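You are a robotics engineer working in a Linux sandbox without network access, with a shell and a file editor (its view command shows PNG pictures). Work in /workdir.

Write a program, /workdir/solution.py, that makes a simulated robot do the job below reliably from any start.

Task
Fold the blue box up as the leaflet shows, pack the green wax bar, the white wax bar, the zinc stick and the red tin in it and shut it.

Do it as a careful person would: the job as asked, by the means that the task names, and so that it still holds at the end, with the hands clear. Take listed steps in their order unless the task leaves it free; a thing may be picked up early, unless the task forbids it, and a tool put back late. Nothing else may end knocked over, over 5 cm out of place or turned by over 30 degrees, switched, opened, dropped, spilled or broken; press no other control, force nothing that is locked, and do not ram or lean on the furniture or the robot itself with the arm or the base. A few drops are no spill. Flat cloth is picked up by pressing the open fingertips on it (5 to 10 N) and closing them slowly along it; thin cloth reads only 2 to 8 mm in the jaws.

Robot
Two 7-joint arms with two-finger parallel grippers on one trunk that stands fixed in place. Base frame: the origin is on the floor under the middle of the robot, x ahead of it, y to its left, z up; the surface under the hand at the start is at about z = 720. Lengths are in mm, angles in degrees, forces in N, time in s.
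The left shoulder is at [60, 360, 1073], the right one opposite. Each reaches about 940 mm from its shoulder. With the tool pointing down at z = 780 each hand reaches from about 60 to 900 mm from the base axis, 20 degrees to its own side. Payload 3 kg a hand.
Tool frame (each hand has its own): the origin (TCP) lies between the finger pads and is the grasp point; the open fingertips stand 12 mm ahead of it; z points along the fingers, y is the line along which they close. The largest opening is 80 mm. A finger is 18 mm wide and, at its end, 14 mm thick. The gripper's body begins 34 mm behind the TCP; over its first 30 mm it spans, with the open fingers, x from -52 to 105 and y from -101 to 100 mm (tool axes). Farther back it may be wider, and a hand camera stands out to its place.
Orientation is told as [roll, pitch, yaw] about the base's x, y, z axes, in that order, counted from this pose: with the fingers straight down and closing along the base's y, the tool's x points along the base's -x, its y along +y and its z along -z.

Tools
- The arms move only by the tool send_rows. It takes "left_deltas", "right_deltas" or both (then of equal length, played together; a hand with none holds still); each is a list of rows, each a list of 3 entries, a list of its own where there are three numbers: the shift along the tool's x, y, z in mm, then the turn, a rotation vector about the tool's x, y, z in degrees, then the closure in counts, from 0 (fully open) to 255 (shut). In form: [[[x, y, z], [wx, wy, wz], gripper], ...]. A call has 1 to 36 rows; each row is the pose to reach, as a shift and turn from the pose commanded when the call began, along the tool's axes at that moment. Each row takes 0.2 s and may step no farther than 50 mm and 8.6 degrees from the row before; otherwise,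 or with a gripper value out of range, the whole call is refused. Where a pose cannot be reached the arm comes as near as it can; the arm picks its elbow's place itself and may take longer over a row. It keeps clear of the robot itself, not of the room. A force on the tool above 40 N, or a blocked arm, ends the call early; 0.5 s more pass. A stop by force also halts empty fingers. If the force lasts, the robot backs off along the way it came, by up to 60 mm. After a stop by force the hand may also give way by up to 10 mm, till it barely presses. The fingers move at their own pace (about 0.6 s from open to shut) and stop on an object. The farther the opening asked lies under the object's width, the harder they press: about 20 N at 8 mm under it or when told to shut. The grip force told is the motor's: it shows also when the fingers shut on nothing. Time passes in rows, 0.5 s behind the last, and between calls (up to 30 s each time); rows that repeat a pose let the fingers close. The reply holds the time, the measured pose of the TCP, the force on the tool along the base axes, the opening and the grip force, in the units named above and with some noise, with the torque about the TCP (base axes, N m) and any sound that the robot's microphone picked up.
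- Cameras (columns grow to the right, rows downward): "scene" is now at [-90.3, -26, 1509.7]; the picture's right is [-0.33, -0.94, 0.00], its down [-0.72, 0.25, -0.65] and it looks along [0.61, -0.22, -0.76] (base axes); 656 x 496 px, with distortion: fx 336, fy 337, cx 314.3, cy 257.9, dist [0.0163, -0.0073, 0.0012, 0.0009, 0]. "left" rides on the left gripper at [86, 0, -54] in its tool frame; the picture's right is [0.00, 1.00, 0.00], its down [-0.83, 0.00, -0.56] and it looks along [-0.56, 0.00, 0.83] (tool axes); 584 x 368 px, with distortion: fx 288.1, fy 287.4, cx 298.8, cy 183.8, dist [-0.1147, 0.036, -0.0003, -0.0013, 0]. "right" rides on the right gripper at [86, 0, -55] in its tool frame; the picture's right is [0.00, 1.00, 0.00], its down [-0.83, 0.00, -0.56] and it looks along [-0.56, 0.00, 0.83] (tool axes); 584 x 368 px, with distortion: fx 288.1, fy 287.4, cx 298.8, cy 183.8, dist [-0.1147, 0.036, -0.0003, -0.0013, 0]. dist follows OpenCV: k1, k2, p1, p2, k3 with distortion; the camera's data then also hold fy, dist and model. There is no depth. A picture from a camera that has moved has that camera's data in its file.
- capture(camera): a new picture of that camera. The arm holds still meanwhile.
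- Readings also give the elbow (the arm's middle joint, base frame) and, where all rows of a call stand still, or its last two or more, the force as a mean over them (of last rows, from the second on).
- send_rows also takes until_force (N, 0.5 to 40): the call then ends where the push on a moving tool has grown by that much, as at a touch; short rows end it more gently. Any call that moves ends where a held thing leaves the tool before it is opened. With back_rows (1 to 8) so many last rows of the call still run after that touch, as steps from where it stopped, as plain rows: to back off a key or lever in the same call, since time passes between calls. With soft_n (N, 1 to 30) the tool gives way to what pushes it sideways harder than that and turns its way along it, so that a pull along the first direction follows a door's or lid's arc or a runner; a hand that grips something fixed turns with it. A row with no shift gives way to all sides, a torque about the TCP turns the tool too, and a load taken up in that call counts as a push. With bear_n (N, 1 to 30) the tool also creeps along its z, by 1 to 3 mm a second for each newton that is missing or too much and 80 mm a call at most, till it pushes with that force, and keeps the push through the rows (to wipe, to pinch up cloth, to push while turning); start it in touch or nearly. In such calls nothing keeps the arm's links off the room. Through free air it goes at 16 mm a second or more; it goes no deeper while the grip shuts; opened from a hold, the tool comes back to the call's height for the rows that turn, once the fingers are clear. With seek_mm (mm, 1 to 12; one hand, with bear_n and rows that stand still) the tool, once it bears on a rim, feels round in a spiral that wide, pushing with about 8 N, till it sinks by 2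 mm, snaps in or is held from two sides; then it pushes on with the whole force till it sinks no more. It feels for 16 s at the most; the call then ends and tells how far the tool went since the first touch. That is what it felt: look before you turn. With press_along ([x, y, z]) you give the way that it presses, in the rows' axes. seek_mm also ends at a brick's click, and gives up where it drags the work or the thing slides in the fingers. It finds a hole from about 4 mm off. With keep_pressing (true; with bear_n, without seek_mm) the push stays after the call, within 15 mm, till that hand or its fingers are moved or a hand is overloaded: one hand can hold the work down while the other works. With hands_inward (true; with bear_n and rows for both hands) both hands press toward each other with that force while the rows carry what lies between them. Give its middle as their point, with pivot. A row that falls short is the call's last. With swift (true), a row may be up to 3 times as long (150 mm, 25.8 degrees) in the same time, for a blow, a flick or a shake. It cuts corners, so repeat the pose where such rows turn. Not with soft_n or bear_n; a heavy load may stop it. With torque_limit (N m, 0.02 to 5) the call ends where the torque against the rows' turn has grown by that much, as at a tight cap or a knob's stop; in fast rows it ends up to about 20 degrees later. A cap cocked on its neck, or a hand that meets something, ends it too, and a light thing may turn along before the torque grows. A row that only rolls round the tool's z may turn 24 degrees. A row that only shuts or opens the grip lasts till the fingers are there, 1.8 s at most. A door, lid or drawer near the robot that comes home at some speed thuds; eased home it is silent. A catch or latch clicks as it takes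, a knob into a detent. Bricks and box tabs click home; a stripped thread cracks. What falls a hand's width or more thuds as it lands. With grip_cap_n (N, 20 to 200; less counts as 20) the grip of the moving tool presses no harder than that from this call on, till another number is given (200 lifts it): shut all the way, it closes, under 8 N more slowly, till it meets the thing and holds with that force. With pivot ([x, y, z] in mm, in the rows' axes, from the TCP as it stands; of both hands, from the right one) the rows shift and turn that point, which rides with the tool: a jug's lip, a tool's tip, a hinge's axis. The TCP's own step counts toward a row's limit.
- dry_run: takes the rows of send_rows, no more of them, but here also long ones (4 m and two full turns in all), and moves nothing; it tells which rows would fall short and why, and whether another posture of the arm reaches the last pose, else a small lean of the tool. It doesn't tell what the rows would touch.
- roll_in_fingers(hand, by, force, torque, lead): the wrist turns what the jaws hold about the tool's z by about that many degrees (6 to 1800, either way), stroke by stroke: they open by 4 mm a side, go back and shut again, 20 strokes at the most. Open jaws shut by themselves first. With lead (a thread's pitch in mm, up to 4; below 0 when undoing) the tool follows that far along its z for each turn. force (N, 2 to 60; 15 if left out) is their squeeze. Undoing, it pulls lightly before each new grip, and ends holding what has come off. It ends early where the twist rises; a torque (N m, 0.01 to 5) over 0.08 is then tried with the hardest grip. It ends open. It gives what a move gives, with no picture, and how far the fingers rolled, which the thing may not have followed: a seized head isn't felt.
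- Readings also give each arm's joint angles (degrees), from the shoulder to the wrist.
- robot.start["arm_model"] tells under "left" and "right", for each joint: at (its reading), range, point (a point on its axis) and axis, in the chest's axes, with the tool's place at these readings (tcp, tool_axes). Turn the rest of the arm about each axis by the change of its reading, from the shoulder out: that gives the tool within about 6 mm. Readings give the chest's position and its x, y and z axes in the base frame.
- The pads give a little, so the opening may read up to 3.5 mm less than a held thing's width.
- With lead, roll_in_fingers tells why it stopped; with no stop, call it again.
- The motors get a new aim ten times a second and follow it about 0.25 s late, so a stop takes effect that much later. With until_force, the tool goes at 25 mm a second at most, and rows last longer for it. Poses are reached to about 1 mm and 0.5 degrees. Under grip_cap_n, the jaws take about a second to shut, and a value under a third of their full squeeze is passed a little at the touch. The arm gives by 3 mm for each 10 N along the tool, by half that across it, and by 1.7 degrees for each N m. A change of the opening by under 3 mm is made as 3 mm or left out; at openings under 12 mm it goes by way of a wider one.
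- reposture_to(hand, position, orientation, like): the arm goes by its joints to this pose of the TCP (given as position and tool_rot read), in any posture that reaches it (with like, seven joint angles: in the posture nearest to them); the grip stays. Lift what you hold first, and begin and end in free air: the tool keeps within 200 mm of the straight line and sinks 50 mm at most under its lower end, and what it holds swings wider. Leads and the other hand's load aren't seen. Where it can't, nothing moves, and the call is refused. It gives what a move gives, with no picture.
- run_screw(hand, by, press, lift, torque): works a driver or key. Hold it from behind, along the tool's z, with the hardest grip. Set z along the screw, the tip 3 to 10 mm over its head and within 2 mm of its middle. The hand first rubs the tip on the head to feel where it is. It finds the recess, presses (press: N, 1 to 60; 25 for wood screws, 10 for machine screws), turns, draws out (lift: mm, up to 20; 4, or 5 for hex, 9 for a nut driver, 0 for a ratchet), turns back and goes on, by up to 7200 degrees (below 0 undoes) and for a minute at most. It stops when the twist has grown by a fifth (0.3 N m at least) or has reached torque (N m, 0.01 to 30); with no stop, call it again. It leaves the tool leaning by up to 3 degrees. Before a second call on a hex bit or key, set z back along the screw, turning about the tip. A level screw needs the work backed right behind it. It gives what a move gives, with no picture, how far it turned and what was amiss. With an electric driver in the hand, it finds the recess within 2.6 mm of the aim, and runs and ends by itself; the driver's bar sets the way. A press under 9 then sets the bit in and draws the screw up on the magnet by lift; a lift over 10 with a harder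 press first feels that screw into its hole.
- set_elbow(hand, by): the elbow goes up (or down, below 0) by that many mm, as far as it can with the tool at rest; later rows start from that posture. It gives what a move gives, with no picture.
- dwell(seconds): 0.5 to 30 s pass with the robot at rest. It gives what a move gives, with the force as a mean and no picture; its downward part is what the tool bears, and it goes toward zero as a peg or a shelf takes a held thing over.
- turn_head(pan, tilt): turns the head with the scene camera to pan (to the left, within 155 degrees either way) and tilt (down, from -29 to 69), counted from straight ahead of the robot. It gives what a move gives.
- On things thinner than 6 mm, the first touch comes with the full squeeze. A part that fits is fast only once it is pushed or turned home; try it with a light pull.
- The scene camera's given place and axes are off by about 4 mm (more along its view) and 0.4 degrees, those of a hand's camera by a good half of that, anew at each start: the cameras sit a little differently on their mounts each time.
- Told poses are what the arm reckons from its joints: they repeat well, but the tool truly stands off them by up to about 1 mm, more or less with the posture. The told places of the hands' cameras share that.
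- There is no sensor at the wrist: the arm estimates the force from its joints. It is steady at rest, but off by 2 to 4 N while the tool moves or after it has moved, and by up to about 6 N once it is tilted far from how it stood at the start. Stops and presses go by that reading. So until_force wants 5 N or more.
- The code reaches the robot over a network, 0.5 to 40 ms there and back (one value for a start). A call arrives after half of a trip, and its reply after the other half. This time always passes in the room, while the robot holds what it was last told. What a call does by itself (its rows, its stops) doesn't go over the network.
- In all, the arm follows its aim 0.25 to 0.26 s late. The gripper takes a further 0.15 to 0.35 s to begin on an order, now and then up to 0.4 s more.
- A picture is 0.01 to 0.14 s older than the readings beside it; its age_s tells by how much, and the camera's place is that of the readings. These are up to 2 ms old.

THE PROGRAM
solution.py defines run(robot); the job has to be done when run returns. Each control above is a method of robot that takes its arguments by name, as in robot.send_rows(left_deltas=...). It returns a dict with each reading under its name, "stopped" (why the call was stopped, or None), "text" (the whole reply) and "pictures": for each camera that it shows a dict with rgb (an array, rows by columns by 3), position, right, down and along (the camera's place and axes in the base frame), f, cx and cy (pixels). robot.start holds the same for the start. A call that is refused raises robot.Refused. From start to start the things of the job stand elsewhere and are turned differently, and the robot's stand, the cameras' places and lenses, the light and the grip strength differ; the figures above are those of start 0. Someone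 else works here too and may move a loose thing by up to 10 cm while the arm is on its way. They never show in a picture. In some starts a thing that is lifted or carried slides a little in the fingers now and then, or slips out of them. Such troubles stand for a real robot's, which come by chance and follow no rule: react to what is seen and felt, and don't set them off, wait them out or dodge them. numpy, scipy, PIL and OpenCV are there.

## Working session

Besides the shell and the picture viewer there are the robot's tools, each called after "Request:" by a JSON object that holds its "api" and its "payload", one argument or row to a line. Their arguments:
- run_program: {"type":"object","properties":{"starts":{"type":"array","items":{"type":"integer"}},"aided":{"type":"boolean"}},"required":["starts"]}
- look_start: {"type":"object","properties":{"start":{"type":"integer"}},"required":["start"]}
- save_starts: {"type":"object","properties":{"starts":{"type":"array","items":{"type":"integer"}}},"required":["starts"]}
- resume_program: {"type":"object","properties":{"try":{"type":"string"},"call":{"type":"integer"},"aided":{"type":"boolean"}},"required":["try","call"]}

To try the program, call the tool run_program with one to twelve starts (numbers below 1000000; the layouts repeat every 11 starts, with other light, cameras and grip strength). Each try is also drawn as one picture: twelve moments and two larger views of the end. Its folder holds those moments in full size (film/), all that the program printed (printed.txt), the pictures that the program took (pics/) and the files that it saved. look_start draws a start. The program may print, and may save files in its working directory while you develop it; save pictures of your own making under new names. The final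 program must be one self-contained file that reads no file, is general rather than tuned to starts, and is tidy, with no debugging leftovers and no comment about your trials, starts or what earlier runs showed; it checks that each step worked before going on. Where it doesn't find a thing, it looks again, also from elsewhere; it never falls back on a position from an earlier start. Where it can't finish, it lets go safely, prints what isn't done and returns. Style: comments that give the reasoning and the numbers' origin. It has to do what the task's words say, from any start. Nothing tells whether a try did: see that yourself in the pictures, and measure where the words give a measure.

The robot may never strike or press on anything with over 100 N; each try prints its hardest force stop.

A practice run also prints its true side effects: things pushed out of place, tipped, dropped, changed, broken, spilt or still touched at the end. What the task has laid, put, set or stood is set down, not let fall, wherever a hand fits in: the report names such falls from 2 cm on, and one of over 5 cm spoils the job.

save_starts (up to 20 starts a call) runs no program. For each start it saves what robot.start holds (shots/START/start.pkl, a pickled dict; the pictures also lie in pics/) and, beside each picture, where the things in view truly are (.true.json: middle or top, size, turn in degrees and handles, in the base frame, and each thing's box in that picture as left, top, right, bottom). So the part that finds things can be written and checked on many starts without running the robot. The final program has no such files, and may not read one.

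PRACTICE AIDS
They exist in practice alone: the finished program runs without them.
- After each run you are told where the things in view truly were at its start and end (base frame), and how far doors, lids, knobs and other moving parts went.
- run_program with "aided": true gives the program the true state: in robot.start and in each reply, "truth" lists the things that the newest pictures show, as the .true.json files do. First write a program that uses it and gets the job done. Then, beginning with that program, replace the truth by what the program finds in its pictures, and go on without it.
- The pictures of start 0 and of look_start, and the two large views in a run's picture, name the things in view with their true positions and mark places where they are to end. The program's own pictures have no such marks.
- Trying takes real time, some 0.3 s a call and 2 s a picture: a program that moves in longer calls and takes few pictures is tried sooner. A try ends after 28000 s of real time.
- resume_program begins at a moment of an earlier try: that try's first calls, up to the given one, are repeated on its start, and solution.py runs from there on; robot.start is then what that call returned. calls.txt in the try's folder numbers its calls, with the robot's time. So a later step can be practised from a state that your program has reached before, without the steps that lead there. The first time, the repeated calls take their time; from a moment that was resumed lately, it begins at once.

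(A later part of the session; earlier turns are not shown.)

```bash
cd /workdir; ls; ls src dev; cat src/1_head.py src/2_arm.py; cat dev/dbg.py; cat /tmp/run.py
```

```text
__pycache__
dev
pics
runs
shots
solution.py
src
start0
dev:
base.py
cam.py
chain.py
dbg.py
keep
kin.py
last.sh
lid.py
lid_sweep.py
mk.sh
prim.py
roll.py
s2.sh
short.sh
two.py

src:
1_head.py
2_arm.py
"""Fold the blue mailer box, pack four things in it and shut it.

The leaflet's way: sides up, front ears in, front wall up and rolled over until
its tabs sit in the floor's slots, back ears in, back wall up, wings and flap
folded, lid shut with wings and flap inside.

A crease keeps only about 0.6 of the angle it was bent to, so a panel that has
to stand by itself is bent to some 150 degrees. The flap is left springy on
purpose: wedged against the front wall, it is what holds the lid shut.

Units are mm, degrees, N and s. Box frame: origin on the table under the middle
of the floor, y toward the lid, z up.
"""
import re

import cv2
import numpy as np
from scipy.ndimage import distance_transform_edt, map_coordinates
from scipy.spatial.transform import Rotation

TABLE = 720.0
X, Y, Z = np.eye(3)
SHOULDER = {"left": np.array([60.0, 360.0]), "right": np.array([60.0, -360.0])}
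TIP, FINGER = 12.0, 14.0  # a fingertip's lead over the TCP, and its thickness
DOWN = np.diag([-1.0, 1.0, -1.0])  # the tool's axes at roll = pitch = yaw = 0
SET_TIME = 7.0  # a held crease takes its set with a time constant of about 3 s


class Mishap(Exception):
    """A step went wrong in a way that a new look and another go may mend."""


class GiveUp(Exception):
    """The job cannot be finished."""


def sin(angle):
    return np.sin(np.radians(angle))


def cos(angle):
    return np.cos(np.radians(angle))


def bearing(v):
    return np.degrees(np.arctan2(v[1], v[0]))


def wrap(angle):
    return (angle + 180) % 360 - 180


def norm(v):
    return np.linalg.norm(v, axis=-1)


def rot(axis, angle):
    return cv2.Rodrigues(np.radians(angle) * np.asarray(axis, float))[0]


def upright(camera_side):
    """Tool axes with the fingers straight down and the hand camera on that side."""
    return np.stack([camera_side, np.cross(-Z, camera_side), -Z], axis=1)


def leaning(camera_side, angle):
    """As upright, with the wrist leaning toward the camera's side by that angle."""
    return upright(camera_side) @ rot(Y, -angle)


# ---------------------------------------------------------------- the arms

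class Link:
    """The robot, its newest readings and its two hands."""

    def __init__(self, robot):
        self.robot, self.reply = robot, robot.start
        self.left, self.right = Hand(self, "left"), Hand(self, "right")


class Hand:
    """One arm, driven by poses in the base frame: (p, R, jaw) is its command."""

    def __init__(self, link, name):
        self.link, self.robot, self.name = link, link.robot, name
        self.side = 1 if name == "right" else -1
        self.p, self.R = self.pose()
        self.jaw = self.read("gripper_width")
        self.zero = np.zeros(3)

    def read(self, what):
        return self.link.reply[f"{self.name}_{what}"]

    def pose(self):
        turn = Rotation.from_euler("xyz", self.read("tool_rot"), degrees=True)
        return np.array(self.read("position"), float), turn.as_matrix() @ DOWN

    def point(self, in_tool):
        """Where a point of the tool is measured to be."""
        p, R = self.pose()
        return p + R @ in_tool

    def tare(self):
        self.zero = np.array(self.read("contact_force"), float)

    def force(self):
        return self.read("contact_force") - self.zero

    def path(self, way, step=40.0, turn=8.0, hold=0, holding=False, **options):
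        """Go through poses (p, R, jaw); R and jaw may be None or left out.

        Card that gives way between the jaws also reads as a held thing leaving
        the tool, so that stop counts as a mishap only when holding is set.
        """
        poses = [(self.p, self.R, self.jaw)]
        for goal in way:
            p0, R0, _ = last = poses[-1]
            p, R, jaw = (old if new is None else new
                         for new, old in zip((*goal, None, None), last))
            swing = Rotation.from_matrix(R0.T @ R).as_rotvec(degrees=True)
            count = int(max(1, np.ceil(norm(p - p0) / step), np.ceil(norm(swing) / turn)))
            poses += [(p0 + (p - p0) * k, R0 @ rot(swing, k), jaw)
                      for k in np.arange(1, count + 1) / count]
        poses = poses[1:] + poses[-1:] * hold
        while poses:
            batch = poses[:36]
            rows = [[(self.R.T @ (p - self.p)).tolist(),
                     Rotation.from_matrix(self.R.T @ R).as_rotvec(degrees=True).tolist(),
                     int(round(np.clip(255 * (1 - jaw / 80), 0, 255)))] for p, R, jaw in batch]
            reply = self.robot.send_rows(**{self.name + "_deltas": rows}, **options)
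            self.link.reply = reply
            self.p, self.R, self.jaw = batch[-1]
            played = len(batch)
            if reply["stopped"] or "out of reach" in reply["text"]:
                self.p, self.R = self.pose()
                why = reply["stopped"] or f"a pose is out of the {self.name} arm's reach"
                row = re.search(r"row (\d+).*held thing", why)
                if holding or not row:
                    self.jaw = self.jaw if holding else self.read("gripper_width")
                    raise Mishap(why)
                played = max(1, int(row.group(1)) - 1)
            poses = poses[played:]

    def move(self, p, R=None, jaw=None, **options):
        self.path([(p, R, jaw)], **options)

    def set_jaw(self, jaw, **options):
        """Open or shut on the spot; the first row lasts until the fingers are there."""
        self.move(None, None, jaw, hold=2, **options)
        return self.read("gripper_width")

    def dwell(self, seconds):
        self.link.reply = self.robot.dwell(seconds=seconds)

    def rise(self, height):
        """Take off any push gently, then go straight up to that height over the table."""
        p = self.pose()[0]
        if p[2] - self.p[2] > 2:
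            self.move(p + 4 * Z, step=4)
        if self.p[2] < TABLE + height - 1:
            self.move(np.array([*self.p[:2], TABLE + height]))

    def twist(self, p, R):
        """How far that pose turns the last joint from the middle of its +-164 degrees.

        The hand is mounted 45 degrees off that middle.
        """
        Q = R @ DOWN
        yaw = bearing([Q[0, 0] + Q[1, 1], Q[1, 0] - Q[0, 1]])
        return wrap(yaw - bearing(p[:2] - SHOULDER[self.name]) - 45 * self.side)

    def fly(self, p, R, jaw=None, height=110.0):
        """Travel at that height to the spot over p, and leave the descent to the caller.

        The posture asked for swings the elbow outward, so the two wrists can
        work close together.
        """
        self.rise(height)
        if jaw is not None and abs(jaw - self.read("gripper_width")) > 1.5:
            self.move(None, None, jaw, grip_cap_n=200)
        top = np.array([*p[:2], max(p[2], TABLE + height)])
        swing = self.side * bearing(p[:2] - SHOULDER[self.name])
        like = [swing - 35, 25, 35, 120, -21, 35, -45 - self.side * self.twist(p, R)]
        angles = Rotation.from_matrix(R @ DOWN).as_euler("xyz", degrees=True)
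        try:
            self.link.reply = self.robot.reposture_to(
                hand=self.name, position=top.tolist(), orientation=angles.tolist(), like=like)
        except self.robot.Refused as refusal:
            raise Mishap(f"the {self.name} arm cannot get there: {refusal}") from None
        self.p, self.R = top, R
        if self.link.reply["stopped"]:
            self.p, self.R = self.pose()
            raise Mishap(self.link.reply["stopped"])



# ---- DEV ONLY
import pickle, time, traceback
_log=open('log.txt','w',buffering=1)
np.set_printoptions(precision=1,suppress=True,linewidth=200)
def log(*a): print(*a,file=_log)
def truth(rep): return {t['name'].replace('blue box ',''):t for t in rep.get('truth',[])}
_n=[0]
def keep(rep,cam,tag):
    _n[0]+=1; pic=dict(rep['pictures'][cam]); pic['rgb']=cv2.imencode('.png',np.asarray(pic['rgb'],np.uint8))[1]
    pickle.dump(dict(pic=pic,truth=truth(rep),rep={k:v for k,v in rep.items() if k not in('pictures','truth')}),open('d%03d_%s.pkl'%(_n[0],tag),'wb'))
def view(h,eye,side,tilt,tag,height=150):
    R=leaning(side,-tilt); p=eye-R@[86,0,-55]
    try:
        h.fly(p,R,80,height); 
        if h.p[2]>p[2]+1: h.move(p)
        keep(h.robot.capture(camera='right'),'right',tag); log(tag,h.link.reply['time'],h.read('joint angles'))
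    except Mishap as e: log(tag,e)
def run(robot):
    k=Link(robot); L,R=k.left,k.right
    L.fly(np.array([200,720,0.]),upright(rot(Z,40)@-X),height=320)
    R.fly(np.array([200,-780,0.]),upright(rot(Z,-40)@-X),height=290)
    rep=robot.capture(camera='scene'); keep(rep,'scene','scene'); T=truth(rep); log(rep['time'],L.read('joint angles'),R.read('joint angles'),list(rep['pictures']['scene']))
    bx=T['blue box']; Q=rot(Z,bx['yaw']); c=np.array([*bx['centre'][:2],TABLE]); s=Q[:,0]*np.sign(Q[1,0])
    view(R,c+Q@[0,55,300],s,22,'flat'); view(R,c+Q@[0,-20,260],-s,22,'flat'); view(R,c+Q@[0,130,260],-s,22,'flat')
    for n in ('zinc stick','red tin','green wax bar','white wax bar'):
        p=np.array([*T[n]['centre'][:2],TABLE+245]); view(R,p,rot(Z,bearing(p[:2]-SHOULDER['right']))@-Y,18,n.split()[0])
```

```bash
cd /workdir; cat dev/mk.sh; wc dev/*.py; cat dev/prim.py
```

```text
#!/bin/bash
cd /workdir; cat dev/base.py dev/prim.py dev/two.py dev/roll.py dev/lid.py /tmp/run.py > solution.py; python3 -m py_compile solution.py
   75   362  4928 dev/base.py
   15    35   826 dev/cam.py
   49   189  4501 dev/chain.py
   11    38   563 dev/dbg.py
   31    75  1547 dev/kin.py
   82   257  5715 dev/lid.py
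   26    69  1834 dev/lid_sweep.py
  136   452  7928 dev/prim.py
   29    87  1723 dev/roll.py
   86   281  5870 dev/two.py
  540  1845 35435 total
Z=np.array([0,0,1.])
def boxframe(b):
    bx=b.truth()['blue box']; Q=rot(Z,bx['yaw']); return np.array([*bx['centre'][:2],720.]),Q[:,0],Q[:,1]
def meas(b,h):
    r=b.last; return np.array(r[h+'_position']),rpy2R(r[h+'_tool_rot']),r[h+'_gripper_width']
def stroke_pose(L,D,d,a,cap=22):
    """opening and tilt that put the worker pad on the panel at angle a"""
    a=np.radians(a); pv=np.array([-D-14,3.-1.5*min(1,a/.3)])
    n=np.array([np.sin(a),-np.cos(a)]); O=np.array([0,1.5])+1.5*n-pv
    E=O+L*np.array([np.cos(a),np.sin(a)])
    t=min(np.arctan2(E[1],E[0])-np.arcsin(d/np.hypot(*E)),np.radians(cap))
    if a>np.pi/2: t=min(np.radians(cap),np.arctan2(*(E-d*np.array([np.cos(a),np.sin(a)]))[::-1]))
    u=np.array([np.cos(t),np.sin(t)])
    return (E@u if a-t<np.pi/2 else O@n/(u@n))-14,np.degrees(t)
class Slip(Exception): pass
class Vice:
    """one finger presses the card at D inside the hinge, the other works"""
    def __init__(s,b,names,hinge,out,D,cam,h='right'):
        s.b,s.names,s.hinge,s.out,s.D,s.cam,s.h=b,names,hinge,out,D,cam,h
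        s.off=np.zeros(3); s.F0=np.zeros(3); s.h0=hinge; s.verbose=False
    def pose(s,w,t,up=0,lag=0,az=0):
        sink=1.5*np.clip(t/8,0,1); o=rot(Z,az)@s.out
        t=np.radians(t); u=o*np.cos(t)+Z*np.sin(t); z=o*np.sin(t)-Z*np.cos(t)
        pv=s.hinge+s.out*(-s.D-14)+(3-sink)*Z
        p=pv+u*(14+w/2)-12*z+s.off+up*Z
        t+=np.radians(lag); u=o*np.cos(t)+Z*np.sin(t); z=o*np.sin(t)-Z*np.cos(t)
        return p,frame(z,y=-u*s.cam)
    def F(s): return np.array(s.b.last[s.h+'_contact_force'])-s.F0
    def tips(s):
        p,R,w=meas(s.b,s.h); return p+R@[0,s.cam*(w/2+14),12],p+R@[0,-s.cam*w/2,12]
    def rep(s,tag):
        b=s.b; p,R,w=meas(b,s.h); f=lambda q:'(%.1f %.1f)'%((q-s.hinge)@s.out,q[2]-720)
        T=b.truth(); ax=np.cross(s.out,Z); F=s.F(); bx=T.get('blue box',{}); i,o=s.tips()
        log('%-7s t%.0f in'%(tag,b.last['time']),f(i),'out',f(o),'tilt %.1f w %.1f/%.1f gf %.0f'%(np.degrees(np.arcsin(R[:,2]@s.out)),w,80*(1-b.g[s.h]/255),b.last[s.h+'_gripper_force']),
            'F %.0f %.0f %.0f'%(F@s.out,F@ax,F[2]),[T[n]['now'] for n in s.names if n in T],'D%.1f'%s.D,bx.get('centre',[0,0])[:2],bx.get('yaw'),(b.last['stopped'] or '')[:70])
    def go(s,way,tag=None,**kw):
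        s.b.path(s.h,way,quiet=True,**kw)
        if tag: s.rep(tag)
        if s.b.last['stopped']: s.rep('STOP'); raise Slip('stop')
    def null(s,N,k=1,side=0): s.off-=k*(N*Z+side*s.out-s.F())*np.array([.3,.3,.42])
    def rebase(s,D=None):
        """the hinge lies D beyond the holding finger, wherever that now is"""
        old=s.hinge-s.out*(s.D+14); s.D=s.D if D is None else D
        shift=((s.tips()[0]-old)@s.out)*s.out
        s.hinge=old+shift+s.out*(s.D+14); s.off=s.off-shift
    def bear(s,N,w,t):
        for i in range(3):
            s.null(N); s.go([s.pose(w,t)],step=3,hold=2)
            if abs(s.F()[2]-N)<2.5 and np.linalg.norm(s.F()[:2])<3.5: break
        s.rebase()
    def seat(s,L,N,high=80):
        """come down outside the edge, nudge it with the pad, then press"""
        w=s.D+L; s.off=7*s.out; up=(w+28)*np.sin(np.radians(3))-3-1.5
        s.go([(*s.pose(w,-3,high),cnt(w)),(*s.pose(w,-3,up+5),cnt(w))],hold=3); s.F0=np.array(s.b.last[s.h+'_contact_force'])
        way=[s.pose(w,-3,up)]; s.hinge=s.hinge-2*s.out; s.off=0*Z
        way+=[s.pose(w,-3,up),s.pose(w,-1.6,-1.5)]
        s.off=-6*Z; way+=[s.pose(w,-.8)]
        s.go(way,step=2.5,astep=.7,hold=2); s.bear(N,w,-.6)
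    def reseat(s,L,d,a,D,N,w,t):
        """let the panel spring back, step the holder to D and press again"""
        wo=min(80,stroke_pose(L,s.D,d,a)[0]+4); s.off=s.off*[1,1,.35]
        way=[s.pose(w,t)]*2+[(*s.pose(wo,t),cnt(wo))]*2; t0=max(-.6,stroke_pose(L,D,d,a)[1]); way+=[s.pose(wo,t0+2)]
        s.go(way,step=4,astep=2.5,hold=1); s.rebase()
        s.off=0*Z; way=[s.pose(wo,t0,2)]
        x=stroke_pose(L,D,d,a)[0]-D; s.D=min(D,77.5-x); wo=min(80,s.D+x+3)
        way+=[(*s.pose(wo,t0,2),cnt(wo))]*3+[s.pose(wo,t0,-1)]; s.off=-6*Z; way+=[s.pose(wo,t0)]
        s.go(way,step=3,hold=2); s.bear(N,wo,t0)
    def bite(s,L,d,a,under=10):
        wc,t=stroke_pose(L,s.D,d,a); t=max(t,-.6)
        s.go([(*s.pose(wc-1,t),cnt(wc-under))]*2,step=2,hold=0,grip_cap_n=20)
        s.rebase(s.D+meas(s.b,s.h)[2]+1.2-wc)
        if s.verbose: s.rep('closed')
    def stroke(s,L,d,a0,a1,da,lead,tag,N=25):
        dd=d if callable(d) else (lambda a,d=d:d)
        g=80*(1-s.b.g[s.h]/255); A=np.linspace(a0,a1,int((a1-a0)/da)+2)[1:]
        for part in np.array_split(A,int(np.ceil(len(A)/8))):
            way=[]
            for a in part:
                d=dd(a); w,t=stroke_pose(L,s.D,d,a)
                wl=stroke_pose(L,s.D,d,min(a+3*da,a1))[0]-np.interp(a,[0,50,80],[lead,lead,0])
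                if wl<g-3.2 or (a==a1 and wl<g-1): g=min(wl,g-3.2)
                way.append((*s.pose(w,t,lag=np.interp(a,[0,15,60,120],[1,2.3,2,0])),cnt(g)))
            s.go(way,tag,hold=2,grip_cap_n=20)
            s.null(np.interp(a,[50,80],[N,18]),.8,3)
        return w,t
    def leave(s,w,t,wo):
        b,h=s.b,s.h; s.off=1*Z
        b.path(h,[s.pose(w,t),(*s.pose(w,t,4),cnt(wo))]+[s.pose(w,t,4)]*2,step=4,quiet=True)
        b.move(h,b.p[h]+70*Z,quiet=True); log('   rest',[b.truth().get(n,{}).get('now') for n in s.names])
def crease(b,name,hinge,out,L,D,cam,final,N=26,h='right',names=None,first=27,then=None):
    v=Vice(b,names or [name],hinge,out,D,cam,h); log(name,'D',D)
    w=D+L; t=0; ok=False
    try:
        v.seat(L,N+2)
        v.bite(L,0,0,10 if first<30 else 12); v.null(N,.6,3)
        w,t=v.stroke(L,0,0,first,2,0,'s1')
        if b.last[h+'_gripper_force']<2.5: raise Slip
        a1,d=first,0
        if then==[]: b.last=b.r.dwell(seconds=6); v.rep('dwell')
        for a0,a1,d in ((7,50,3.8),(24,final,12)) if then is None else then:
            n=N-1 if a0<15 else N-5
            v.reseat(L,d,a0,D+2,n+1,w,t)
            v.bite(L,d,a0,9 if a0<15 else 6); v.null(n,.6,3)
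            w,t=v.stroke(L,d,a0,a1,3 if a1>100 else 2,5,'s',n+1)
            if a1<100 and b.last[h+'_gripper_force']<2.5: raise Slip
        way=[]; g=w; ok=True
        for a in np.arange(a1,68,-6):
            w,t=stroke_pose(L,v.D,d,a)
            if w>g+3.2: g=w
            way.append((*v.pose(w,t),cnt(g)))
        if way: v.go(way,hold=3)
        if not way: v.off=v.off*[1,1,.35]; v.go([v.pose(w,t)],hold=1)
    except Slip: pass
    v.leave(w,t,min(80,w+8))
    return ok
def ear(b,sx,sy,cam,final=160,N=16):
    c,ex,ey=boxframe(b); side='right' if sx>0 else 'left'; name=side+(' back' if sy>0 else ' front')+' ear'; log(name)
    A=-sx*ex; B=-sy*ey; O=c+sx*91.5*ex+sy*66.5*ey; P=O+68*A
    out=-A*np.cos(np.radians(24))-B*np.sin(np.radians(24)); sg=np.sign(np.cross(out,B)[2])
    v=Vice(b,[name,side+' side'],P+14*out,out,0,cam); t=7
    v.off=6*out; v.go([(*v.pose(80,t,70),0),v.pose(80,t,6)],hold=2); v.F0=np.array(b.last['right_contact_force'])
    v.off=0*Z; way=[v.pose(80,t,6),v.pose(80,t,1)]; v.off=-4*Z; v.go(way+[v.pose(80,t)],step=3,hold=2); v.bear(N,80,t); v.rep('pressed')
    def grip(w0,w1,az):
        W=np.linspace(w0,w1,int(abs(w1-w0)/7)+2)
        return [(*v.pose(W[max(i-1,0)],t,az=az),cnt(W[min(i+1,len(W)-1)])) for i in range(len(W)+1)]
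    v.go(grip(80,22,0),'in',hold=2,grip_cap_n=20)
    v.go([v.pose(22,t,az=sg*a) for a in np.linspace(0,52,10)[1:]],'round',hold=1)
    v.go(grip(22,37,sg*52),'out',hold=2)
    v.go(grip(37,22,sg*52)+[v.pose(22,t,az=sg*a) for a in np.linspace(52,0,10)[1:]],hold=1)
    v.leave(22,t,22)
def drag(b,target,yaw,N=12):
    c,ex,ey=boxframe(b); h='right'; R=frame(-Z,x=-ey); y0=b.truth()['blue box']['yaw']
    b.path(h,[(c+90*Z,R,0),(c+19*Z,R,0)],hold=1,quiet=True)
    b.move(h,c+(15-N*.4)*Z,step=3,hold=1)
    b.move(h,np.array([*target,720+15-N*.4]),rot(Z,yaw-y0)@R,step=8,astep=2,hold=2); b.angles()
    b.move(h,b.p[h]+10*Z,step=4,quiet=True); b.move(h,b.p[h]+80*Z,quiet=True); b.angles()
```

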